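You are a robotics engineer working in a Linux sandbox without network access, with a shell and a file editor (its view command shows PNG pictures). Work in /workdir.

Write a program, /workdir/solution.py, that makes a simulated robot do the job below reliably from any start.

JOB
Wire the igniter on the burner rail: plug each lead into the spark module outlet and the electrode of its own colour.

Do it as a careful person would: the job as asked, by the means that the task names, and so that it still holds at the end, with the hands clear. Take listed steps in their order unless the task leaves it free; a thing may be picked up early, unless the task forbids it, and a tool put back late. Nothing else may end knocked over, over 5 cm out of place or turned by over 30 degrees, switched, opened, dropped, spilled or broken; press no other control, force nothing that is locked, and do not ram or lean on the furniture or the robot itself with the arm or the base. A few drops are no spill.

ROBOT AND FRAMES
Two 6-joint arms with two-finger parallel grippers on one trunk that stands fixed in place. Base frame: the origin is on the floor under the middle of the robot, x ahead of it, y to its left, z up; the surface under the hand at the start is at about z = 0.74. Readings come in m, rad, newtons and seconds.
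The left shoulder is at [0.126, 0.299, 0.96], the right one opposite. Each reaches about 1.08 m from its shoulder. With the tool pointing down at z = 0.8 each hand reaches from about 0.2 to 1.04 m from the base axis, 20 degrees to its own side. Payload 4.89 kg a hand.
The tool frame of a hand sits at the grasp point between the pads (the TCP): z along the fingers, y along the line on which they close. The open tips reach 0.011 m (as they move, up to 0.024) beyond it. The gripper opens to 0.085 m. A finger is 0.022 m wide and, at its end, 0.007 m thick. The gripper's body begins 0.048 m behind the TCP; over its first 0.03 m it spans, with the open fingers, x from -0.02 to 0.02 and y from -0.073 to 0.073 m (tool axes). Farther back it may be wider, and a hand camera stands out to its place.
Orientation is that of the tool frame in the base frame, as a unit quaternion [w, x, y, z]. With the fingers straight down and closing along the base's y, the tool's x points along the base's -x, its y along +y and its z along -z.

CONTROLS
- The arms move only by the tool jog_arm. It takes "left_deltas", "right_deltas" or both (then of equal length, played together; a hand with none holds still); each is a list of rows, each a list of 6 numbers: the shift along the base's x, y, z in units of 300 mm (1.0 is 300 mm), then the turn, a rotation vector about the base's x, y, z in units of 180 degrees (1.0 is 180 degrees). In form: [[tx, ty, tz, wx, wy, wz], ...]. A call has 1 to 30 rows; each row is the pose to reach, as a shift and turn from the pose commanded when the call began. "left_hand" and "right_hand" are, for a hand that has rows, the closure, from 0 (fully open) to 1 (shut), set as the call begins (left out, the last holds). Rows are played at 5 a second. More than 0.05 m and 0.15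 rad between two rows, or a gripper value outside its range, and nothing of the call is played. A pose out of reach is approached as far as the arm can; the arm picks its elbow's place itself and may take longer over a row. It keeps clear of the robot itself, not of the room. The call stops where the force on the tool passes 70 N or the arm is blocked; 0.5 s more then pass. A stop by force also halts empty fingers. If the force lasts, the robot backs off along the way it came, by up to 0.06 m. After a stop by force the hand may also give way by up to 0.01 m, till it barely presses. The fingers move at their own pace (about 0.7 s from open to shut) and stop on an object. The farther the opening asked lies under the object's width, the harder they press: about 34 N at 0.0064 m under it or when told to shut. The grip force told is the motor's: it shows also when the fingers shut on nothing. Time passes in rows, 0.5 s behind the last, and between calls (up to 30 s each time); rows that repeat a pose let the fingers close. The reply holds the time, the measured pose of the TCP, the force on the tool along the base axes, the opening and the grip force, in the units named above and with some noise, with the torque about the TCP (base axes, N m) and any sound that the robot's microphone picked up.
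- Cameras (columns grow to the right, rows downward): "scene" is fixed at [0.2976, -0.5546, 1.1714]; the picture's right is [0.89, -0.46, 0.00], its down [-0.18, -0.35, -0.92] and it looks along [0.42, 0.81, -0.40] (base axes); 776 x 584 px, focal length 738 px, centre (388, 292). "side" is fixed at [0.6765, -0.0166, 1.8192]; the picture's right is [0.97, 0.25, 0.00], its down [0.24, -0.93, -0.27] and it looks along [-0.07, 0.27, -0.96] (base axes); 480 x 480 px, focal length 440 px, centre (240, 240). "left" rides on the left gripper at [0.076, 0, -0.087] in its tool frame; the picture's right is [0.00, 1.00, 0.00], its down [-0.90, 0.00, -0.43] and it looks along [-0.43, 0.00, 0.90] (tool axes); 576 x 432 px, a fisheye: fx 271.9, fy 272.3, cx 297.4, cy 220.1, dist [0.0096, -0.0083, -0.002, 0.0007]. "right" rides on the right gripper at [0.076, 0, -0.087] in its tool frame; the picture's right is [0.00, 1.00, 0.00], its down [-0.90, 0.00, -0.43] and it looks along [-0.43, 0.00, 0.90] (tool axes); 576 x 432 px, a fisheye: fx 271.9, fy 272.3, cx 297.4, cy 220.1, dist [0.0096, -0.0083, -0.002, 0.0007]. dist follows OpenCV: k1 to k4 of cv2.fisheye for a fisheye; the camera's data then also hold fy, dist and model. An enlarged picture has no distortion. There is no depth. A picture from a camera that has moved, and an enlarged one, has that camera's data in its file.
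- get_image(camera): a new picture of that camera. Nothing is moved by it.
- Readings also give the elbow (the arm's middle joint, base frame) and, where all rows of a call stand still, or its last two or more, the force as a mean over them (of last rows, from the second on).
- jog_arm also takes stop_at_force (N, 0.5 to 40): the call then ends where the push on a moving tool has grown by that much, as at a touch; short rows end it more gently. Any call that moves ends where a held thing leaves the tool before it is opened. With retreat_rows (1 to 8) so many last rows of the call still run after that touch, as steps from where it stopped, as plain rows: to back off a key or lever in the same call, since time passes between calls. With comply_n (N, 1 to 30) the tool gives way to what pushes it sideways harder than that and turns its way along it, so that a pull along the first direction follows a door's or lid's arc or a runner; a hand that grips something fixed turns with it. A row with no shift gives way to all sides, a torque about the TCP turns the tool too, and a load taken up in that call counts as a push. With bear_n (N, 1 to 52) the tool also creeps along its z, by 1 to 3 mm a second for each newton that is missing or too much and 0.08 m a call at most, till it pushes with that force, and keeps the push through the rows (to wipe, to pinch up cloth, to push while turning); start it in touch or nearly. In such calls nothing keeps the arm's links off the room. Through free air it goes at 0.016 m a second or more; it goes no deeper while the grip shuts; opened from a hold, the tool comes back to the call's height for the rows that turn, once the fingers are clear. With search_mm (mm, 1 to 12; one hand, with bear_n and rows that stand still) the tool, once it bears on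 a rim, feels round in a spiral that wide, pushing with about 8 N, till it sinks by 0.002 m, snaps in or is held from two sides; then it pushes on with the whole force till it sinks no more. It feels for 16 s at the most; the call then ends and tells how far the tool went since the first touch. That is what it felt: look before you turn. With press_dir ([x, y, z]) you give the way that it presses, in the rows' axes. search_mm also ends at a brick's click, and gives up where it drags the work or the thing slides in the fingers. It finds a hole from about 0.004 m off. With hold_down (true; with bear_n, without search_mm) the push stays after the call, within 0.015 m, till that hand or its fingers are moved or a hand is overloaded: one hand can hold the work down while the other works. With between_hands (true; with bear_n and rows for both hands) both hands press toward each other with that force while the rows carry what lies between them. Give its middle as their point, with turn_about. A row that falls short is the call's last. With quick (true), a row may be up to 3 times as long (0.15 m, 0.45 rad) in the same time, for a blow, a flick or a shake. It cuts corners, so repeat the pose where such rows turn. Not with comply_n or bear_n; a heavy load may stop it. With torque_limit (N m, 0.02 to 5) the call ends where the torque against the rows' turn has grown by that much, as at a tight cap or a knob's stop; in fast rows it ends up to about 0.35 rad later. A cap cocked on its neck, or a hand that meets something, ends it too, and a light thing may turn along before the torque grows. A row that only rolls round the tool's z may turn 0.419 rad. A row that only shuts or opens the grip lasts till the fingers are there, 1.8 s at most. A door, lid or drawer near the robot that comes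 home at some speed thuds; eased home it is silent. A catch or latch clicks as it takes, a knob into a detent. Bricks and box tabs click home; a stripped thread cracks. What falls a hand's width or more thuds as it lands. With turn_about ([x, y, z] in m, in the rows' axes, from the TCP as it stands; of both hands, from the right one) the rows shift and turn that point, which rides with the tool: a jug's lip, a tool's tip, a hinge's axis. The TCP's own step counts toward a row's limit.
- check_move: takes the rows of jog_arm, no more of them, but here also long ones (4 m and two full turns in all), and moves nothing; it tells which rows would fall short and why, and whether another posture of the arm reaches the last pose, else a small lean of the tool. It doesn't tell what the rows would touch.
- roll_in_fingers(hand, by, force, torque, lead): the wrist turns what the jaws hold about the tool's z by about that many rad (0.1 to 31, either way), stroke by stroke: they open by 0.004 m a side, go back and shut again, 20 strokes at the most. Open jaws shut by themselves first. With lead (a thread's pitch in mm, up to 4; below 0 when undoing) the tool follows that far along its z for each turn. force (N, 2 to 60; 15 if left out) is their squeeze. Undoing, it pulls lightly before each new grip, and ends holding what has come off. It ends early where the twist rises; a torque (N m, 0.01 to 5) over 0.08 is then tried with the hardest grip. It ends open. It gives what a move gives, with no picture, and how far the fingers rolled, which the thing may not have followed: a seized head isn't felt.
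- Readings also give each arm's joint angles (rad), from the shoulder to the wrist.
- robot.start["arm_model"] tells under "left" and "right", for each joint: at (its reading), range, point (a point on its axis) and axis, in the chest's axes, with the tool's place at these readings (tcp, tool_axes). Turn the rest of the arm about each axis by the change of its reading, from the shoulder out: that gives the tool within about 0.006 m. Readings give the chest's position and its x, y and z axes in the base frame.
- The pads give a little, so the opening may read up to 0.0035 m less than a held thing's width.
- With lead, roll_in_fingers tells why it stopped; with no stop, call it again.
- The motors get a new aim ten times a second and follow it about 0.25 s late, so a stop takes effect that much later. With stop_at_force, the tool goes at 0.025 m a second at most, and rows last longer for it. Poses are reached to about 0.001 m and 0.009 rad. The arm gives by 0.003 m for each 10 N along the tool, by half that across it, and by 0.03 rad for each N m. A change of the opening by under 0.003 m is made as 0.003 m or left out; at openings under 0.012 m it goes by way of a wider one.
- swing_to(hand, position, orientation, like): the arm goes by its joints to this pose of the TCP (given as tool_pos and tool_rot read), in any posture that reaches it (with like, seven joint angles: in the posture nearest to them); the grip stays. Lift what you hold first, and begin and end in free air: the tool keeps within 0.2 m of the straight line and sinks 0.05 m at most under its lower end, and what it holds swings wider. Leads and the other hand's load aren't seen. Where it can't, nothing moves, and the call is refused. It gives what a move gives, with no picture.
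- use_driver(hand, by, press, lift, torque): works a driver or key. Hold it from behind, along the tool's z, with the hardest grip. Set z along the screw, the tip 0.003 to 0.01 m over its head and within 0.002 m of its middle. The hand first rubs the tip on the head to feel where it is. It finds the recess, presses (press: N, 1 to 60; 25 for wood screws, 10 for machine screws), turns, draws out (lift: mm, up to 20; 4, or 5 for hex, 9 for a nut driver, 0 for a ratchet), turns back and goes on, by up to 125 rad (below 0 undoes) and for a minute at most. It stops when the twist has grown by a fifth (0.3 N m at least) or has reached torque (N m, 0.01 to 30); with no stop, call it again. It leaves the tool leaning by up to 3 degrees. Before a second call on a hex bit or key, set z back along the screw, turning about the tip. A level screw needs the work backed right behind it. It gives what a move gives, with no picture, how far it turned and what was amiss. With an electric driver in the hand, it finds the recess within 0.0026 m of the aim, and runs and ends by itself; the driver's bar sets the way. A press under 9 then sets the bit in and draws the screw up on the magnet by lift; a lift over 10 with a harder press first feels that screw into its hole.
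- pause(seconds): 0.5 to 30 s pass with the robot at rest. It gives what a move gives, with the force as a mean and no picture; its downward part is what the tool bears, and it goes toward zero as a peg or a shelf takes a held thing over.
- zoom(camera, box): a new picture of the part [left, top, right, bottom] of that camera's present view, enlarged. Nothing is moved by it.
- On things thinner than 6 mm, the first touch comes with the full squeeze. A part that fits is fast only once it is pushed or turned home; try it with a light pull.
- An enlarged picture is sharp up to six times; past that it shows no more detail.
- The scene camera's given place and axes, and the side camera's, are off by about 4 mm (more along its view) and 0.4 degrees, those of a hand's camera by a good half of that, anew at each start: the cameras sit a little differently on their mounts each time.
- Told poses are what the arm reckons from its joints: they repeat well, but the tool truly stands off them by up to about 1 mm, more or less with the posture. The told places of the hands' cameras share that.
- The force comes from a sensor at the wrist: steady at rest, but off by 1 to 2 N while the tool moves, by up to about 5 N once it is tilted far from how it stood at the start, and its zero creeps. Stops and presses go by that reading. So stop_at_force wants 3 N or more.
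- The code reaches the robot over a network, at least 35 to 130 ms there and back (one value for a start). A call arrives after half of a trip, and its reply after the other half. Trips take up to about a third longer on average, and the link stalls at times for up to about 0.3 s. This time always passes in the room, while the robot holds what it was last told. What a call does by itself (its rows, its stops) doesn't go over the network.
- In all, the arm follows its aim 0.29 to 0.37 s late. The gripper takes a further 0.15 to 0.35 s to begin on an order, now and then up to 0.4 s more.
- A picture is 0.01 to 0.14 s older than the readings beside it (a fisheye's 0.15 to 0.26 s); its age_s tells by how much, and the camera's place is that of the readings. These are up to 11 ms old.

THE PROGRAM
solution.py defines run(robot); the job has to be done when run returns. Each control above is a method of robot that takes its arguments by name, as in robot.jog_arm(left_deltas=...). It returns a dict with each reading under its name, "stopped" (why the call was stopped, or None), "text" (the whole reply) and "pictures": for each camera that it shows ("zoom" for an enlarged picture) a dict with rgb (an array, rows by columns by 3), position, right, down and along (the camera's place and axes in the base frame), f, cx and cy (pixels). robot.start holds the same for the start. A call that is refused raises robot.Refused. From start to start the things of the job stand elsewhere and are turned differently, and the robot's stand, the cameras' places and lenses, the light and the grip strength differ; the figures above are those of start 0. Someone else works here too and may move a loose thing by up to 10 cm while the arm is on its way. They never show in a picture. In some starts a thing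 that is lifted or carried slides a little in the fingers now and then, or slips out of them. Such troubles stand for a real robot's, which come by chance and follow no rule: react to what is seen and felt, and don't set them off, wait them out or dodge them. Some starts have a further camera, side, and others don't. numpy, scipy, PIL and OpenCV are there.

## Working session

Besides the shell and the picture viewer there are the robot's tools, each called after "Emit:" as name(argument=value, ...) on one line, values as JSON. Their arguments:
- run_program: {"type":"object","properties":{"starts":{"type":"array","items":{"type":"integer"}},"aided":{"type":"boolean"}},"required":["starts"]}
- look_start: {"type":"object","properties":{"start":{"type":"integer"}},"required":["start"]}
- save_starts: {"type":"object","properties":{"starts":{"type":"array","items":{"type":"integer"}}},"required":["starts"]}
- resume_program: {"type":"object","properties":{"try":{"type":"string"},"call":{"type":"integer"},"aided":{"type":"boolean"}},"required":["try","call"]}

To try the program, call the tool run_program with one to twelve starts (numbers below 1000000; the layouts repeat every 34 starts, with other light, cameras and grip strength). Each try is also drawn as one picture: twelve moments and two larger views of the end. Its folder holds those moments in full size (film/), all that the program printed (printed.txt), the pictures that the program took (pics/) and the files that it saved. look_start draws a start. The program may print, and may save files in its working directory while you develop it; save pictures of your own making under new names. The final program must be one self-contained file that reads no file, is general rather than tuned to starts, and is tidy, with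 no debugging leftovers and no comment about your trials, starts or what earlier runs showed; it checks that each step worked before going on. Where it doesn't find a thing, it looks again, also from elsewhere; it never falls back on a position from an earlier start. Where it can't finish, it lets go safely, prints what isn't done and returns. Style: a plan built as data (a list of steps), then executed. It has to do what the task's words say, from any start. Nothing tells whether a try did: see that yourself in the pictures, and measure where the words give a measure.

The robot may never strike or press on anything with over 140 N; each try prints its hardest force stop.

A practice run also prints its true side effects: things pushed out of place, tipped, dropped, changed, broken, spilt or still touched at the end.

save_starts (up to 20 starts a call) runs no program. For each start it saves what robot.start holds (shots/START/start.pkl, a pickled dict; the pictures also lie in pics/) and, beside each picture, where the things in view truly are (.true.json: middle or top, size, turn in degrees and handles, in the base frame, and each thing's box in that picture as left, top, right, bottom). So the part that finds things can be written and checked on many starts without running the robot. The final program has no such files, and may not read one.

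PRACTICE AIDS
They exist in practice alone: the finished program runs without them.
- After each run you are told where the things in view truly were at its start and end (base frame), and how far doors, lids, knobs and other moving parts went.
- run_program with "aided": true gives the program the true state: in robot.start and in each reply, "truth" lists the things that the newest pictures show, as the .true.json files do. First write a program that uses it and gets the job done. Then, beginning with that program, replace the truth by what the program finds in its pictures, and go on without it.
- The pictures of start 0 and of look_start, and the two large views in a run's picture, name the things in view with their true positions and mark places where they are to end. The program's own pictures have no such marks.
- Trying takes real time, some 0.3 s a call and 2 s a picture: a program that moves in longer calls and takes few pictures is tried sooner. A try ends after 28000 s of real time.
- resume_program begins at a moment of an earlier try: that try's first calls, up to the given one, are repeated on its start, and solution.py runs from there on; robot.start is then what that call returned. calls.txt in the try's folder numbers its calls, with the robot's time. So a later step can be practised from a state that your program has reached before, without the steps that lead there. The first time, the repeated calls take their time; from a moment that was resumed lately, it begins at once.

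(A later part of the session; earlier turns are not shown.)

```bash
cd /workdir && cat build.sh && cat dev/hook.py | head -60 && wc -l src/*.py && ls runs | tail -20
```

```text
#!/bin/sh
cd /workdir
if [ "$1" = final ]; then cat src/*.py > solution.py; else cat src/*.py dev/hook.py > solution.py; fi
python -m py_compile solution.py && wc -l solution.py


# ======== development logging (not part of the final program)
import pickle as _pk, time as _tm
_CAP=1800; _DEV={'cord':[('blue','electrode'),('red','outlet'),('green','electrode'),('yellow','electrode')]}
_F=open('dbg.txt','w',buffering=1); _PICS=[]; _S={'t':0.0,'truth':None,'tag':''}
def _r(v,n=4): return np.round(np.asarray(v,float),n).tolist()
def _w(*a): print('%6.1f'%_S['t'],*a,file=_F)
def _fmt(v):
    if isinstance(v,Plug): return 'Plug(c=%s yaw=%.0f rise=%.1f)'%(_r(v.at(0.011)),np.degrees(v.yaw),np.degrees(np.arcsin(np.clip(v.axis[2],-1,1))))
    if isinstance(v,Pose): return 'Pose(%s %.0f %.0f)'%(_r(v.position),np.degrees(v.yaw),np.degrees(v.pitch))
    if isinstance(v,Grasp): return 'Grasp(yaw=%.0f lean=%.0f d=%.4f o=%.3f)'%(np.degrees(v.yaw),np.degrees(v.lean),v.depth,v.opening)
    if isinstance(v,Picture): return 'pic%d'%getattr(v,'n',-1)
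    if isinstance(v,Rail): return 'Rail(%s %.1f)'%(_r(v.origin),np.degrees(v.yaw))
    if isinstance(v,(list,tuple)): return '['+', '.join(map(_fmt,v))+']' if len(v)<9 else '[..%d]'%len(v)
    if isinstance(v,dict): return '{'+', '.join('%s:%s'%(k,_fmt(x)) for k,x in v.items())+'}'
    if isinstance(v,np.ndarray): return str(_r(v)) if v.size<7 else 'arr(med %.4f max %.4f)'%(np.median(v),v.max())
    if isinstance(v,(float,np.floating)): return '%.3f'%v
    return str(v)
def _things():
    t=_S['truth']; return [] if t is None else t['things'] if isinstance(t,dict) else t
def _near(col,pl):
    T=[t for t in _things() if t['name']==col+' plug']
    if not T: return ''
    t=min(T,key=lambda t:np.linalg.norm(t['centre']-pl.middle)); return 'ERR %s rise_true %s'%(_r((pl.at(0.011)-t['centre'])*1000,1),90-t['tilt'])
class _Robot:
    def __init__(s,robot): s._r=robot; s.start=robot.start; s.Refused=robot.Refused
    def __getattr__(s,name):
        def call(**k):
            r=getattr(s._r,name)(**k); _S['n']=_S.get('n',0)+1
            if r.get('clock') is not None: _S['t']=r['clock']
            if _S['t']>_CAP: raise SystemError('development time limit')
            if r.get('pictures') and r.get('truth') is not None: _S['truth']=r['truth']
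            if name=='jog_arm':
                x=[l for l in r['text'].split('\n') if not l.startswith(('left_','right_','chest','clock','left joints'))]
                if x or 'stop_at_force' in k or 'left_hand' in k: _w('    jog#%d'%_S['n'],r['left_tool_pos'],'F',r['left_ft_force'],'gap',r['left_finger_gap'],r['left_grasp_force'],{a:b for a,b in k.items() if a in('stop_at_force','bear_n')},' | '.join(x).replace('stopped in row','STOP row').replace('the force on the tool changed by as much as was asked','force').replace('the left tool went since the first touch','sank').split('; the commanded')[0][:250])
            return r
        return call
def _wrap(owner,name,quiet=False,pre=False):
    f=getattr(owner,name) if not isinstance(owner,dict) else owner[name]
    def g(*a,**k):
        args=[x for x in a if not isinstance(x,(Job,Bench,Eye,Arm))]
        if pre: _S['tag']=name+' '+' '.join(_fmt(x) for x in args if isinstance(x,(str,tuple)))[:22]; _w('>',name,_fmt(args),'call',_S.get('n',0))
        try: out=f(*a,**k)
        except Trouble as e: _w('  !',name,'TROUBLE',e); raise
        if not quiet: _w('  ',name,_fmt(args[:2])[:70] if not pre else '','->',_fmt(out),_near(a[1],out[0]) if name=='fit_plug' else '')
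        return out
    if isinstance(owner,dict): owner[name]=g
    else: setattr(owner,name,g)
for _n in ('fit_plug','shifted_rail'): _wrap(globals(),_n)
for _n in ('connect','take','measure','check_hold','aim','plug_in','lay_down','recover','review','take_cord','pinch','let_go','overview','rail_views'):
    if hasattr(Job,_n): _wrap(Job,_n,quiet=_n not in('aim','plug_in'),pre=True)
_wrap(Job,'choose_grasp'); _wrap(Job,'resting_pose'); _wrap(globals(),'height_in_socket'); _wrap(globals(),'cord_pieces')
_ch=Job.check_hold
def _check(self,c):
    h=self.held; _ch(self,c); g=self.held
    _w('   hold bite %.1f -> %.1f lean %.0f -> %.0f along %.1f'%(1000*bite(h),1000*bite(g),np.degrees(np.arctan2(-h.axis[2],-h.axis[0])),np.degrees(np.arctan2(-g.axis[2],-g.axis[0])),1000*(g.front-h.front)@h.axis))
Job.check_hold=_check
_cg=Job.choose_grasp
def _choose(self,plug,name,others):
   81 src/a_head.py
  100 src/b_picture.py
  147 src/c_rail.py
  179 src/d_plug.py
  171 src/e_arm.py
  148 src/f_bench.py
  448 src/g_job.py
 1274 total
016_start3
016_start30
016_start8
017_start171
017_start176
017_start179
017_start180
017_start182
017_start185
017_start186
017_start187
017_start189
017_start192
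017_start194
017_start196
018_start194
018_start198
018_start199
018_start202
018_start203
```

```bash
cd /workdir && cat src/a_head.py src/b_picture.py src/c_rail.py
```

```text
"""Wire the igniter: plug each lead into the outlet and the electrode of its colour.

The left hand does the work and looks with its own camera. A lying plug is taken with the
fingers leaning back over its cord, so that a quarter turn of the wrist stands it on its pin.
"""
from contextlib import suppress
from dataclasses import dataclass
from functools import cache, cached_property
from itertools import permutations, product

import cv2
import numpy as np
from scipy import ndimage
from scipy.optimize import least_squares
from scipy.spatial.transform import Rotation

COLOURS = ("red", "green", "blue", "yellow")
UP = np.array([0.0, 0.0, 1.0])
TABLE_HEIGHT = 0.74

# The rail in its own axes: x from the outlets to the burners, z up from the sockets' mouths.
SOCKET_HEIGHT = 0.0525
SOCKETS = np.array([[-0.065, 0.034 * k, 0.0] for k in (-1.5, -0.5, 0.5, 1.5)]
                   + [[0.007, 0.076 * k, 0.0] for k in (-1.5, -0.5, 0.5, 1.5)])
ROWS = {"outlet": (0, 1, 2, 3), "electrode": (4, 5, 6, 7)}
HOLE_RADIUS = 0.003
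RAIL_PARTS = ([((0.0, 0.0, -0.0445), (0.2, 0.31, 0.016)), ((-0.07, 0.0, -0.02), (0.046, 0.142, 0.04))]
              + [((x, y, -0.02), (width, width, 0.04)) for x, width in ((0.007, 0.02), (0.06, 0.05))
                 for y in SOCKETS[4:, 1]])
TRAY_SIZE, TRAY_RIM, TRAY_WALL, TRAY_FLOOR = (0.24, 0.27), 0.014, 0.004, 0.004

# A plug's outline as (distance behind the body's front face, radius) for its three parts.
PIN_LENGTH, BODY_LENGTH, BODY_RADIUS, CORD_RADIUS = 0.014, 0.027, 0.0065, 0.0018
PIN = ((-0.014, 0.0008), (-0.0125, 0.0018), (0.0, 0.0018))
BODY = ((0.0, 0.0052), (0.0011, 0.0065), (0.026, 0.0065), (0.028, 0.0035))
SLEEVE = ((0.028, 0.0035), (0.036, 0.00255))
COLOURED = 0.29

# The gripper: its pads' half width, and how far their tips reach past the TCP when nearly shut.
FULL_OPENING, PAD, FINGERTIP = 0.085, 0.011, 0.0237
WIDE, OPENINGS = 0.04, (0.03, 0.022)
GRASP_DEPTHS = (0.007, 0.006, 0.005, 0.0035)
FIRM_BITE = 0.004  # least depth of a grasp that can push a plug home
CORD_GRASPS = ((0.008, 0.002), (0.005, 0.001), (0.003, 0.0))  # depth and room, from the surest on
LEANS = np.radians((45, 50, 40, 35, 30, 25, 20, 10, 0, -15, -30))
SIDE_TURNS = (0.0, 0.35, -0.35, 0.7, -0.7, 1.05, -1.05)

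CRUISE = 0.17  # height over the table at which the TCP passes over all cords
HOVER = 0.06  # height of a carried pin over the sockets
TOUCH = 0.001  # how far into a floor the fingertips may aim, as they stop at a touch
WALL_MARGIN = 0.04
CORD_REACH = 0.26  # farthest that a plug is laid from its lead's other end
FREE_SHIFT = 0.22  # farthest that a plug is moved to lay it down, if it drags the other plug along
ATTEMPTS, TIME_LIMIT = 7, 2400.0
PARKING = np.array([0.33, -0.42, 1.33])


def unit(v):
    return v / np.maximum(np.linalg.norm(v, axis=-1, keepdims=True), 1e-12)


def turn(vector):
    return Rotation.from_rotvec(vector).as_matrix()


def yawed(angle):
    return turn([0.0, 0.0, angle])


def heading(angle):
    return np.array([np.cos(angle), np.sin(angle), 0.0])


def wrapped(angle):
    return (angle + np.pi) % (2 * np.pi) - np.pi


def grid(*axes):
    return np.stack(np.meshgrid(*axes, indexing="ij"), -1)


# ---------------------------------------------------------------- pictures

def table_white(rgb):
    """The camera's colour cast, from the white table: of all large things it has the most blue."""
    pixels = rgb.reshape(-1, 3).astype(float)
    table = pixels[(pixels[:, 2] > 0.62 * np.percentile(pixels[:, 2], 90)) & (pixels.max(1) < 250)]
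    if len(table) < 200:
        return np.ones(3)
    return np.median(table / table.mean(1, keepdims=True), axis=0)


def excess(rgb, colour):
    """By how much a colour stands out in pixels."""
    r, g, b = np.moveaxis(rgb, -1, 0)
    if colour == "red":
        amount = r - np.maximum(g, b) - 0.6 * np.abs(g - b)
    elif colour == "green":
        amount = 1.4 * (g - np.maximum(r, b))
    elif colour == "blue":
        amount = b - 0.5 * (r + g) - 0.8 * np.maximum(r - g, 0)
    else:
        amount = np.minimum(1.5 * g - b - 0.5 * r, r - b - 2 * np.maximum(g - r, 0))
    return np.maximum(amount, 0)


class Picture:
    """A white-balanced picture with its camera model."""

    def __init__(self, data, white=None):
        white = table_white(data["rgb"]) if white is None else white
        # All channels are cut off at the same level, so that what is overexposed stays white.
        balanced = np.minimum(data["rgb"] / white, 255 / white.max())
        self.rgb = cv2.GaussianBlur(balanced.astype(np.float32), (0, 0), 0.7)
        self.position = np.array(data["position"], float)
        u, _, vt = np.linalg.svd(np.array([data["right"], data["down"], data["along"]], float))
        self.axes = u @ vt
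        self.focal = np.array([data["f"], data.get("fy", data["f"])], float)
        self.centre = np.array([data["cx"], data["cy"]], float) - 0.5
        self.dist = np.array(data["dist"], float) if data.get("model") == "fisheye" else None
        self.maps = {}

    def remount(self, tool_axes, error):
        """Correct the camera's place by a shift and a turn, given in the tool's axes."""
        self.position = self.position + tool_axes @ error[:3]
        self.axes = self.axes @ turn(tool_axes @ error[3:]).T
        return self

    def bend(self, angle):
        return 1 + angle ** 2 * np.polyval(self.dist[::-1], angle ** 2)

    def project(self, points):
        local = (np.asarray(points) - self.position) @ self.axes.T
        if self.dist is None:
            scale = 1 / np.maximum(local[..., 2], 1e-4)
        else:
            off_axis = np.maximum(np.hypot(local[..., 0], local[..., 1]), 1e-9)
            angle = np.minimum(np.arctan2(off_axis, local[..., 2]), 1.6)
            scale = angle * self.bend(angle) / off_axis
        return self.centre + self.focal * local[..., :2] * scale[..., None]

    def rays(self, pixels):
        flat = (np.asarray(pixels, float) - self.centre) / self.focal
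        if self.dist is not None:
            bent = np.maximum(np.linalg.norm(flat, axis=-1, keepdims=True), 1e-9)
            angle = bent
            for _ in range(5):
                angle = bent / self.bend(angle)
            flat = flat * np.tan(np.minimum(angle, 1.5)) / bent
        return unit(np.concatenate([flat, np.ones_like(flat[..., :1])], -1)) @ self.axes

    def at_height(self, pixels, z):
        rays = self.rays(pixels)
        return self.position + rays * ((z - self.position[2]) / np.minimum(rays[..., 2:], -1e-3))

    def shows(self, points, margin=0):
        pixels = self.project(points)
        return np.all((pixels >= margin) & (pixels <= np.array(self.rgb.shape[1::-1]) - 1 - margin), axis=-1)

    def strength(self, colour):
        """How much each pixel has of a colour, whatever its shading: about 0.5 on a plug."""
        if colour not in self.maps:
            self.maps[colour] = excess(self.rgb, colour) / (self.rgb.max(2) + 12)
        return self.maps[colour]

    def sample(self, image, points):
        return read(image, self.project(points))


def read(image, pixels):
    """An image's values at pixel places, 0 outside it."""
    if image.ndim == 3:
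        return np.stack([read(image[..., k], pixels) for k in range(image.shape[2])], -1)
    return ndimage.map_coordinates(image, [pixels[..., 1], pixels[..., 0]], order=1)


def ground(z, step):
    """A level grid of points over all that the arms can reach."""
    return grid(np.arange(0.2, 1.25, step), np.arange(-0.7, 1.3, step), [z])[:, :, 0]


# ---------------------------------------------------------------- finding the rail, table and trays

@dataclass
class Rail:
    origin: np.ndarray
    yaw: float

    def to_base(self, points):
        return self.origin + np.asarray(points) @ yawed(self.yaw).T

    @property
    def sockets(self):
        return self.to_base(SOCKETS)


def find_rail(picture, z):
    """How many sockets' coloured patches fit the rail's pattern, and the rail's rough pose."""
    step = 0.0015
    points = ground(z, step)
    pixels = picture.project(points)
    patches = []
    for colour in COLOURS:
        mask = ndimage.binary_fill_holes(read(picture.strength(colour), pixels) > 0.22)
        mask = cv2.morphologyEx(mask.astype(np.uint8), cv2.MORPH_OPEN, np.ones((5, 5), np.uint8))
        _, _, stats, middles = cv2.connectedComponentsWithStats(mask)
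        for (_, _, width, height, area), (column, row) in zip(stats[1:], middles[1:]):
            if area * step ** 2 > 1.2e-4 and max(width, height) * step < 0.045:
                patches.append(complex(*points[0, 0, :2]) + step * complex(row, column))
    patches, layout = np.array(patches), SOCKETS[:, 0] + 1j * SOCKETS[:, 1]
    best, rail = 0.0, None
    for first, second in permutations(patches, 2):
        for a, b in permutations(layout, 2):
            if a.imag < b.imag and abs(abs(second - first) - abs(b - a)) < 0.008:
                spin = np.exp(1j * np.angle((second - first) / (b - a)))
                misses = np.abs((first + spin * (layout - a))[:, None] - patches).min(1)
                votes = np.clip(1.2 - misses / 0.01, 0, 1).sum()
                if votes > best:
                    origin = (first + second - spin * (a + b)) / 2
                    best, rail = votes, Rail(np.array([origin.real, origin.imag, z]), float(np.angle(spin)))
    return best, rail


def socket_colours(pictures, rail):
    """Which socket of each row has which colour."""
    ring = np.array([0.007 * heading(a) for a in np.linspace(0, 2 * np.pi, 12, endpoint=False)])
    seen = {colour: sum(p.sample(p.strength(colour), rail.sockets[:, None] + ring).mean(1) for p in pictures)
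            / len(pictures) for colour in COLOURS}
    found = {}
    for row, members in ROWS.items():
        order = max(permutations(members), key=lambda o: sum(seen[c][k] for c, k in zip(COLOURS, o)))
        found.update({(c, row): k for c, k in zip(COLOURS, order) if seen[c][k] > 0.1})
    return found


def find_holes(picture, rail, colours, reach):
    """The pixels of the open holes that show within reach of where the rail's pose puts them."""
    step, half = 0.0003, 24
    span = np.arange(-half, half + 1) * step
    pattern = np.clip((np.hypot(*np.meshgrid(span, span)) - HOLE_RADIUS) / 0.001 + 0.5, 0, 1).astype(np.float32)
    count = half + int(reach / step)
    span = np.arange(-count, count + 1) * step
    holes = {}
    for (colour, _), index in colours.items():
        if not picture.shows(rail.sockets[index], 12):
            continue
        patch = picture.sample(picture.strength(colour), rail.to_base(SOCKETS[index] + grid(span, span, [0])[:, :, 0]))
        match = cv2.matchTemplate(patch, pattern, cv2.TM_CCOEFF_NORMED)
        row, column = np.unravel_index(match.argmax(), match.shape)
        window = patch[row:row + 2 * half + 1, column:column + 2 * half + 1]
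        if match[row, column] > 0.7 and np.median(window) > 0.15 and 0 < min(row, column) \
                and max(row, column) < len(match) - 1:
            row, column = ndimage.center_of_mass(np.maximum(match - match[row, column] + 0.08, 0))
            shift = np.array([row + half - count, column + half - count, 0]) * step
            holes[index] = picture.project(rail.to_base(SOCKETS[index] + shift))
    return holes


def fit_rail_and_mount(views, rail):
    """The rail's pose and the error of the camera's mount that together explain all holes seen.

    A view is (picture, tool axes, holes). Also returns the misses, in metres.
    """
    def misses(x):
        sockets = Rail(x[:3], x[3]).sockets
        found = []
        for picture, tool_axes, holes in views:
            rays = picture.rays(list(holes.values())) @ turn(tool_axes @ x[7:]).T
            found.append(np.cross(sockets[list(holes)] - picture.position - tool_axes @ x[4:7], rays))
        return np.concatenate(found)

    def errors(x):
        return np.r_[misses(x).ravel() / 0.0005, x[4:7] / 0.003, x[7:] / 0.004]

    x = least_squares(errors, np.r_[rail.origin, rail.yaw, np.zeros(6)], loss="soft_l1", x_scale=0.001).x
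    return Rail(x[:3], x[3]), x[4:], np.linalg.norm(misses(x), axis=1)


def shifted_rail(picture, rail, holes):
    """The rail's pose moved over the table so as to fit the holes of one picture."""
    seen = picture.at_height(list(holes.values()), rail.origin[2])

    def errors(x):
        moved = Rail(rail.origin + [x[0], x[1], 0], rail.yaw + x[2])
        return np.r_[(moved.sockets[list(holes)] - seen)[:, :2].ravel() / 0.0005, x[2] / 0.02]

    x = least_squares(errors, np.zeros(3), loss="soft_l1", x_scale=0.001).x
    return Rail(rail.origin + [x[0], x[1], 0], rail.yaw + x[2])


def find_table(picture, z):
    """The lowest and the highest corner of as much of the table's top as shows."""
    step = 0.004
    points = ground(z, step)
    rgb = picture.sample(picture.rgb, points)
    top = rgb.max(2)
    grey = (top - rgb.min(2) < 0.2 * top) & (top > 0.5 * np.percentile(picture.rgb.max(2), 95))
    labels, _ = ndimage.label(ndimage.binary_opening(grey, np.ones((5, 5))))
    seen = points[(labels > 0) & (np.bincount(labels.ravel())[labels] * step ** 2 > 0.05)][:, :2]
    return np.percentile(seen, [0.2, 99.8], axis=0) if len(seen) else None


@dataclass
class Tray:
    middle: np.ndarray
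    yaw: float
    size: np.ndarray


def find_trays(picture, z, table):
    """The trays that show whole and near: brown rectangles on the table."""
    step = 0.0015
    points = ground(z + TRAY_RIM, step)
    r, g, b = np.moveaxis(picture.sample(picture.rgb, points), -1, 0)
    brown = (r - b > 0.24 * (r + 12)) & np.all((points[..., :2] > table[0] + 0.006) & (points[..., :2] < table[1]), -1)
    brown = cv2.morphologyEx(brown.astype(np.uint8), cv2.MORPH_CLOSE, np.ones((3, 3), np.uint8))
    brown = cv2.morphologyEx(ndimage.binary_fill_holes(brown).astype(np.uint8), cv2.MORPH_OPEN,
                             cv2.getStructuringElement(cv2.MORPH_ELLIPSE, (13, 13)))
    trays = []
    for outline in cv2.findContours(brown, cv2.RETR_EXTERNAL, cv2.CHAIN_APPROX_NONE)[0]:
        edge = points[outline[:, 0, 1], outline[:, 0, 0], :2].astype(np.float32)
        middle, size, angle = cv2.minAreaRect(edge)
        if np.abs(np.sort(size) - TRAY_SIZE).max() < 0.02 and np.linalg.norm(middle - picture.position[:2]) < 0.25:
            size = np.array(TRAY_SIZE if size[0] < size[1] else TRAY_SIZE[::-1])
            trays.append(Tray(np.r_[middle, z], np.radians(angle), size))
    return trays
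```

```bash
cd /workdir && cat src/d_plug.py src/e_arm.py
```

```text
# ---------------------------------------------------------------- finding plugs

@dataclass(eq=False)
class Plug:
    """The middle of the body's front face, and the direction from the pin to the cord."""
    front: np.ndarray
    axis: np.ndarray

    def at(self, distance):
        return self.front + np.multiply.outer(distance, self.axis)

    @property
    def yaw(self):
        return np.arctan2(self.axis[1], self.axis[0])

    @property
    def middle(self):
        return self.at(BODY_LENGTH / 2)

    def moved(self, change):
        axis = turn(change[3:]) @ self.axis
        return Plug(self.middle + change[:3] - axis * BODY_LENGTH / 2, axis)


def plug_patches(picture, colour, z):
    """Rays through the near patches of a colour that are as thick as a plug on a table at that height."""
    depth = cv2.distanceTransform((picture.strength(colour) > COLOURED).astype(np.uint8), cv2.DIST_L2, 5)
    rows, columns = np.nonzero(depth > 1.5)
    distance = np.linalg.norm(picture.at_height(np.c_[columns, rows], z) - picture.position, axis=1)
    thick = np.zeros(depth.shape, np.uint8)
    thick[rows, columns] = (depth[rows, columns] * distance / picture.focal[0] > 0.0042) & (distance < 0.55)
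    _, _, stats, middles = cv2.connectedComponentsWithStats(thick)
    return [picture.rays(middle) for middle, area in zip(middles[1:], stats[1:, 4]) if area > 5]


def along_ray(picture, ray, heights):
    return picture.position + ray * ((heights - picture.position[2]) / ray[2])[:, None]


def filled(picture, colour, fronts, axes, places):
    """The share of places (along the axis, aside of it) on plugs at these poses that have the colour."""
    along, aside = np.array(list(places)).T[..., None]
    fronts, axes = fronts[..., None, :], axes[..., None, :]
    points = fronts + along * axes + aside * unit(np.cross(axes, fronts - picture.position))
    return np.clip((picture.sample(picture.strength(colour), points) - COLOURED) / 0.14 + 0.5, 0, 1).mean(-1)


def likeness(picture, colour, fronts, axes):
    """How well plugs at these poses match the picture: 1 where colour fills them and nothing else."""
    inside = [(s, t) for s in (0.002, 0.008, 0.014, 0.02, 0.025) for t in (-0.0045, 0, 0.0045)]
    inside += [(s, 0) for s in (0.03, 0.032, 0.034, 0.037, 0.04)]
    outside = [(s, t) for s in (0.002, 0.014, 0.025) for t in (-0.009, 0.009)]
    outside += [(s, t) for s in (0.034, 0.038) for t in (-0.0058, 0.0058)]
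    outside += [(s, t) for s in (-0.007, -0.011) for t in (-0.003, 0, 0.003)]
    return filled(picture, colour, fronts, axes, inside) - filled(picture, colour, fronts, axes, outside)


def height_in_socket(pictures, colour, socket):
    """How far over its seat a plug stands in slanting views of a socket, or None if there is no plug."""
    def share(heights, asides):
        return np.mean([filled(picture, colour, socket, UP, product(heights, asides)) for picture in pictures])

    if share((0.018, 0.022, 0.026), (-0.004, 0.0, 0.004)) < 0.5:
        return None
    return next((lift for lift in (0.0, 0.004, 0.008) if share([0.033 + lift], (-0.005, 0.005)) < 0.5), 0.012)


def best_plug(pictures, colour, middles, rises):
    """Of all plugs about these middles, turned any way, the one most like the pictures."""
    way, rise = np.moveaxis(grid(np.radians(np.arange(0, 360, 7.5)), np.radians(rises)).reshape(-1, 2), -1, 0)
    axes = np.c_[np.cos(way) * np.cos(rise), np.sin(way) * np.cos(rise), np.sin(rise)]
    fronts = np.reshape(middles, (-1, 1, 1, 3)) - axes * np.array([0.011, 0.0135, 0.016])[:, None, None]
    axes = np.broadcast_to(axes, fronts.shape).reshape(-1, 3)
    fronts = fronts.reshape(-1, 3)
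    scores = np.mean([likeness(picture, colour, fronts, axes) for picture in pictures], axis=0)
    return scores.max(), Plug(fronts[scores.argmax()], axes[scores.argmax()])


def plug_on_ray(picture, colour, ray, z):
    """The likeliest plug that a single picture shows along a ray, over a table at that height."""
    return best_plug([picture], colour, along_ray(picture, ray, z + np.array([0.011, 0.025, 0.045])), (0, 35, 60))


def outline(picture, plug):
    """Points on the outline of a plug's body and sleeve, with the outward directions in the picture."""
    first = unit(np.cross(plug.axis, plug.front - picture.position))
    angles = np.linspace(0, 2 * np.pi, 72, endpoint=False)[:, None]
    circle = np.cos(angles) * first + np.sin(angles) * np.cross(plug.axis, first)
    parts = []
    for part in (BODY, SLEEVE, PIN):
        points = np.concatenate([plug.at(s) + radius * circle for s, radius in part])
        points = points[cv2.convexHull(picture.project(points).astype(np.float32), returnPoints=False).ravel()]
        parts.append(np.r_[points, points[:1]])
    hulls = [picture.project(points).astype(np.float32) for points in parts]
    spacing = 0.0007 * picture.focal[0] / np.linalg.norm(plug.middle - picture.position)
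    found = []
    for k in (0, 1):
        run = np.r_[0, np.cumsum(np.linalg.norm(np.diff(hulls[k], axis=0), axis=1))]
        for length in np.arange(0.5 * spacing, run[-1], spacing):
            i = np.searchsorted(run, length) - 1
            point = parts[k][i] + (parts[k][i + 1] - parts[k][i]) * (length - run[i]) / (run[i + 1] - run[i])
            dx, dy = unit(hulls[k][i + 1] - hulls[k][i])
            pixel = tuple(map(float, picture.project(point)))
            hidden = any(cv2.pointPolygonTest(hulls[j], pixel, True) > -spacing for j in range(3) if j != k)
            if not hidden and (point - plug.front) @ plug.axis < SLEEVE[-1][0] - 0.001:
                found.append(np.r_[point, dy, -dx])
    return np.array(found)[:, :3], np.array(found)[:, 3:]


def edges(picture, colour, plug, reach, held):
    """Outline points of a plug, each with the normal of a plane through the camera and the true edge."""
    points, outward = outline(picture, plug)
    if held:
        along = (points - plug.front) @ plug.axis
        aside = (points - plug.front) @ unit(np.cross(plug.axis, plug.front - picture.position))
        free = (along < 0.003) | (np.abs(aside) < 0.0052)
        points, outward = points[free], outward[free]
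    scale = picture.focal[0] / np.linalg.norm(plug.middle - picture.position)
    steps = np.arange(-reach * scale - 3, reach * scale + 3.01, 0.5)
    pixels = picture.project(points)
    rgb = read(picture.rgb, pixels[:, None] + steps[:, None] * outward[:, None])
    amount = excess(rgb, colour)
    strength = amount / (rgb.max(2) + 12)
    fall = -ndimage.gaussian_filter1d(amount, 2.0, axis=1, order=1, mode="nearest")
    within = ndimage.shift(strength, (0, 6), order=0, mode="nearest")
    beyond = ndimage.shift(strength, (0, -6), order=0, mode="nearest")
    fall = np.maximum(fall, 0) * np.clip((within - beyond) / 0.15, 0, 1) * (within > COLOURED)
    peak = (fall * np.exp(-0.5 * (steps / steps[-1]) ** 2)).argmax(1)
    near = fall * (np.abs(np.arange(len(steps)) - peak[:, None]) <= 3)
    seen = near.sum(1) > 1.5
    pixels = (pixels + outward * (near @ steps / np.maximum(near.sum(1), 1e-9))[:, None])[seen]
    tangent = outward[seen] @ [[0, 1], [-1, 0]]
    return points[seen], unit(np.cross(picture.rays(pixels), picture.rays(pixels + tangent))), len(points)


def fit_plug(pictures, colour, plug, held=False, doubt=(0.01, 0.5)):
    """Fit a plug to its outlines. Returns it and the share of each outline that it explains.

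    doubt is how far (m, rad) the given pose may be off.
    """
    start = plug
    for reach in (0.003, 0.003, 0.0015, 0.001, 0.0006, 0.0006):
        seen = [edges(picture, colour, plug, reach, held) for picture in pictures]
        points, normals = (np.concatenate([s[k] for s in seen]) for k in (0, 1))
        gaps = [np.sum((s[0] - picture.position) * s[1], 1) for s, picture in zip(seen, pictures)]
        slopes = np.c_[normals, np.cross(points - plug.middle, normals)]
        prior = 1 / np.repeat(doubt, 3)
        drift = np.r_[plug.middle - start.middle, np.cross(start.axis, plug.axis)]
        change = np.zeros(6)
        for _ in range(6):
            misses = np.concatenate(gaps) + slopes @ change
            weights = 1 / 0.0003 / np.sqrt(1 + (misses / (reach / 4)) ** 2)
            change = np.linalg.lstsq(np.r_[slopes * weights[:, None], np.diag(prior)],
                                     -np.r_[np.concatenate(gaps) * weights, drift * prior], rcond=None)[0]
        plug = plug.moved(change)
    return plug, np.array([np.sum(np.abs(gap) < 0.0005) / s[2] for gap, s in zip(gaps, seen)])


def cord_pieces(pictures, colour, around, z):
    """Straight pieces of cord (middle, direction) that all pictures show round a point and over height z."""
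    span = np.arange(-0.12, 0.12, 0.0015)
    points = grid(around[0] + span, around[1] + span, z + span[span >= 0]).reshape(-1, 3)
    for picture in pictures:
        points = points[picture.sample(picture.strength(colour), points) > COLOURED]
    pieces = []
    for point in points[::3]:
        near = points[np.linalg.norm(points - point, axis=1) < PAD]
        middle = near.mean(0)
        if len(near) > 12 and all(np.linalg.norm(middle - other) > 0.004 for other, _ in pieces):
            spread, axes = np.linalg.eigh(np.cov(near.T))
            if spread[2] > 0.005 ** 2 and spread[1] < 0.0025 ** 2:
                pieces.append((middle, axes[:, 2] * np.sign(axes[:, 2] @ (middle - around))))
    return pieces


def crowded(pictures, colour, points):
    """Whether all pictures show one and the same other colour at any of the points."""
    return any(np.min([p.sample(p.strength(other), points) for p in pictures], axis=0).max() > COLOURED
               for other in COLOURS if other != colour)


# ---------------------------------------------------------------- the arm

class Trouble(Exception):
    """A step did not work out."""


class Stuck(Trouble):
    """It is no use to try the step again at once."""


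class Misfit(Trouble):
    """Things at the rail are not as they were thought to be."""


@dataclass
class Pose:
    """A place of the TCP. The fingers lean by pitch from straight down towards the heading yaw."""
    position: np.ndarray
    yaw: float
    pitch: float

    @cached_property
    def axes(self):
        return yawed(self.yaw) @ turn([0.0, -self.pitch, 0.0]) * [-1.0, 1.0, -1.0]

    def shifted(self, shift):
        return Pose(self.position + shift, self.yaw, self.pitch)

    def at_height(self, z):
        return self.shifted((z - self.position[2]) * UP)

    def blend(self, goal, share):
        return Pose(self.position + share * (goal.position - self.position),
                    self.yaw + share * (goal.yaw - self.yaw), self.pitch + share * (goal.pitch - self.pitch))

    def way_to(self, goal, step=0.04, angle=0.13):
        turning = np.hypot(goal.yaw - self.yaw, goal.pitch - self.pitch)
        count = int(max(np.linalg.norm(goal.position - self.position) / step, turning / angle)) + 1
        return [self.blend(goal, k / count) for k in range(1, count + 1)]

    def to_base(self, plug):
        return Plug(self.position + self.axes @ plug.front, self.axes @ plug.axis)

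    def to_tool(self, plug):
        return Plug((plug.front - self.position) @ self.axes, plug.axis @ self.axes)


class Arm:
    def __init__(self, robot, side):
        self.robot, self.side, self.reply = robot, side, robot.start
        model = robot.start["arm_model"][side]
        chest, chest_axes = np.array(robot.start["chest position"]), np.array(robot.start["chest axes"])
        self.turning = [k for k, (low, high) in enumerate(model["range"]) if high > low]
        self.zero, self.limits, points, axes = (np.array(model[key])[self.turning]
                                                for key in ("at", "range", "point", "axis"))
        self.points = chest + np.r_[points, [model["tcp"]]] @ chest_axes
        self.joint_axes = unit(axes @ chest_axes)
        self.tool_axes = (np.array(model["tool_axes"]) @ chest_axes).T
        self.trust_readings()

    def reading(self, name):
        return np.array(self.reply[f"{self.side}_{name}"])

    @property
    def measured(self):
        return self.reading("tool_pos"), Rotation.from_quat(np.roll(self.reading("tool_rot"), -1)).as_matrix()

    @property
    def gap(self):
        return float(self.reading("finger_gap"))

    def trust_readings(self):
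        position, self.axes = self.measured
        yaw = np.arctan2(-self.axes[0, 1], self.axes[1, 1])
        self.pose = self.unwound(Pose(position, yaw, np.arctan2(-self.axes[2, 0], -self.axes[2, 2])))

    def unwound(self, pose):
        """The same pose with its yaw within half a turn of the arm's own bearing."""
        x, y, _ = pose.position - self.points[1]
        bearing = np.arctan2(y, x)
        return Pose(pose.position, bearing + wrapped(pose.yaw - bearing), pose.pitch)

    def chain(self, angles):
        """The joints' points with the TCP, the joints' axes and the tool's axes."""
        total, points, axes = np.eye(3), [self.points[0]], []
        turns = turn(self.joint_axes * (angles - self.zero)[:, None])
        for axis, link, own in zip(self.joint_axes, np.diff(self.points, axis=0), turns):
            axes.append(total @ axis)
            total = total @ own
            points.append(points[-1] + total @ link)
        return np.array(points), np.array(axes), total @ self.tool_axes

    def joints_at(self, goal):
        """Where the joints are once the arm has gone to a pose, or None if it is out of easy reach."""
        angles = self.reading("joint angles")[self.turning]
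        way = self.pose.way_to(self.unwound(goal), 0.06, 0.25)
        for pose in way + way[-1:] * 6:
            points, axes, tool_axes = self.chain(angles)
            miss = np.r_[pose.position - points[-1], 0.3 * Rotation.from_matrix(pose.axes @ tool_axes.T).as_rotvec()]
            slopes = np.c_[np.cross(axes, points[-1] - points[:-1]), 0.3 * axes].T
            change = np.linalg.solve(slopes.T @ slopes + 1e-4 * np.eye(len(angles)), slopes.T @ miss)
            angles = np.clip(angles + np.clip(change, -0.4, 0.4), *(self.limits + [0.05, -0.05]).T)
        return points if np.linalg.norm(miss) < 0.0005 and angles[2] > 0.3 else None

    def jog(self, rows, opening=None, **options):
        if opening is not None:
            options[f"{self.side}_hand"] = 1 - opening / FULL_OPENING
        self.reply = self.robot.jog_arm(**{f"{self.side}_deltas": np.array(rows).tolist()}, **options)
        return not self.reply["stopped"]

    def move(self, goal, opening=None, guard=None, rest=0, step=0.04):
        """Go straight to a pose and stay for rest rows. False if a push of guard N or the like stops it."""
        way = self.pose.way_to(self.unwound(goal), step)
        way += way[-1:] * rest
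        options = {"stop_at_force": guard} if guard else {}
        # The force reading drifts as the tool tilts, so a guarded tilt is made in short calls.
        count = 4 if guard and abs(goal.pitch - self.pose.pitch) > 0.5 else 22
        for first in range(0, len(way), count):
            part = way[first:first + count]
            rows = [np.r_[(pose.position - self.pose.position) / 0.3,
                          Rotation.from_matrix(pose.axes @ self.axes.T).as_rotvec() / np.pi] for pose in part]
            if not self.jog(rows, opening, **options):
                self.trust_readings()
                return False
            self.pose, self.axes = part[-1], part[-1].axes
        if np.linalg.norm(self.measured[0] - self.pose.position) > (0.002 if rest else 0.015):
            self.trust_readings()
        return True

    def grip(self, opening):
        self.jog(np.zeros((1, 6)), opening)

    def press(self, force, **options):
        """Press straight down. Tells whether something snapped in."""
        self.jog(np.zeros((11, 6)), bear_n=force, press_dir=[0, 0, -1], **options)
        self.trust_readings()
        return "heard: snap" in self.reply["text"]


class Eye:
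    """The camera on an arm's hand."""

    def __init__(self, arm):
        self.arm, self.white, self.error = arm, None, np.zeros(6)
        self.lens = Picture(arm.robot.start["pictures"][arm.side])
        position, axes = arm.measured
        self.lens.position, self.lens.axes = (self.lens.position - position) @ axes, self.lens.axes @ axes

    def viewpoint(self, target, distance, yaw, pitch, aside=0.0):
        """The pose that shows a point just clear of the fingers, aside of them by that slope."""
        pose = Pose(target, yaw, pitch)
        return pose.shifted(-pose.axes @ (self.lens.position + distance * unit(np.array([-0.18, aside, 1.0]))))

    def develop(self, data):
        if self.white is None:
            self.white = table_white(data["rgb"])
        return Picture(data, self.white).remount(self.arm.measured[1], self.error)

    def whole(self):
        return self.develop(self.arm.robot.get_image(camera=self.arm.side)["pictures"][self.arm.side])

    def close(self, target, radius):
        """An enlarged picture of what lies within a radius of a point."""
        position, axes = self.arm.measured
        local = (target - position) @ axes
        half = np.clip(self.lens.focal[0] * np.arctan(radius / np.linalg.norm(local - self.lens.position)), 48, 150)
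        middle = np.clip(self.lens.project(local), half, np.array(self.lens.rgb.shape[1::-1]) - half)
        box = [int(edge) for edge in np.r_[middle - half, middle + half]]
        return self.develop(self.arm.robot.zoom(camera=self.arm.side, box=box)["pictures"]["zoom"])
```

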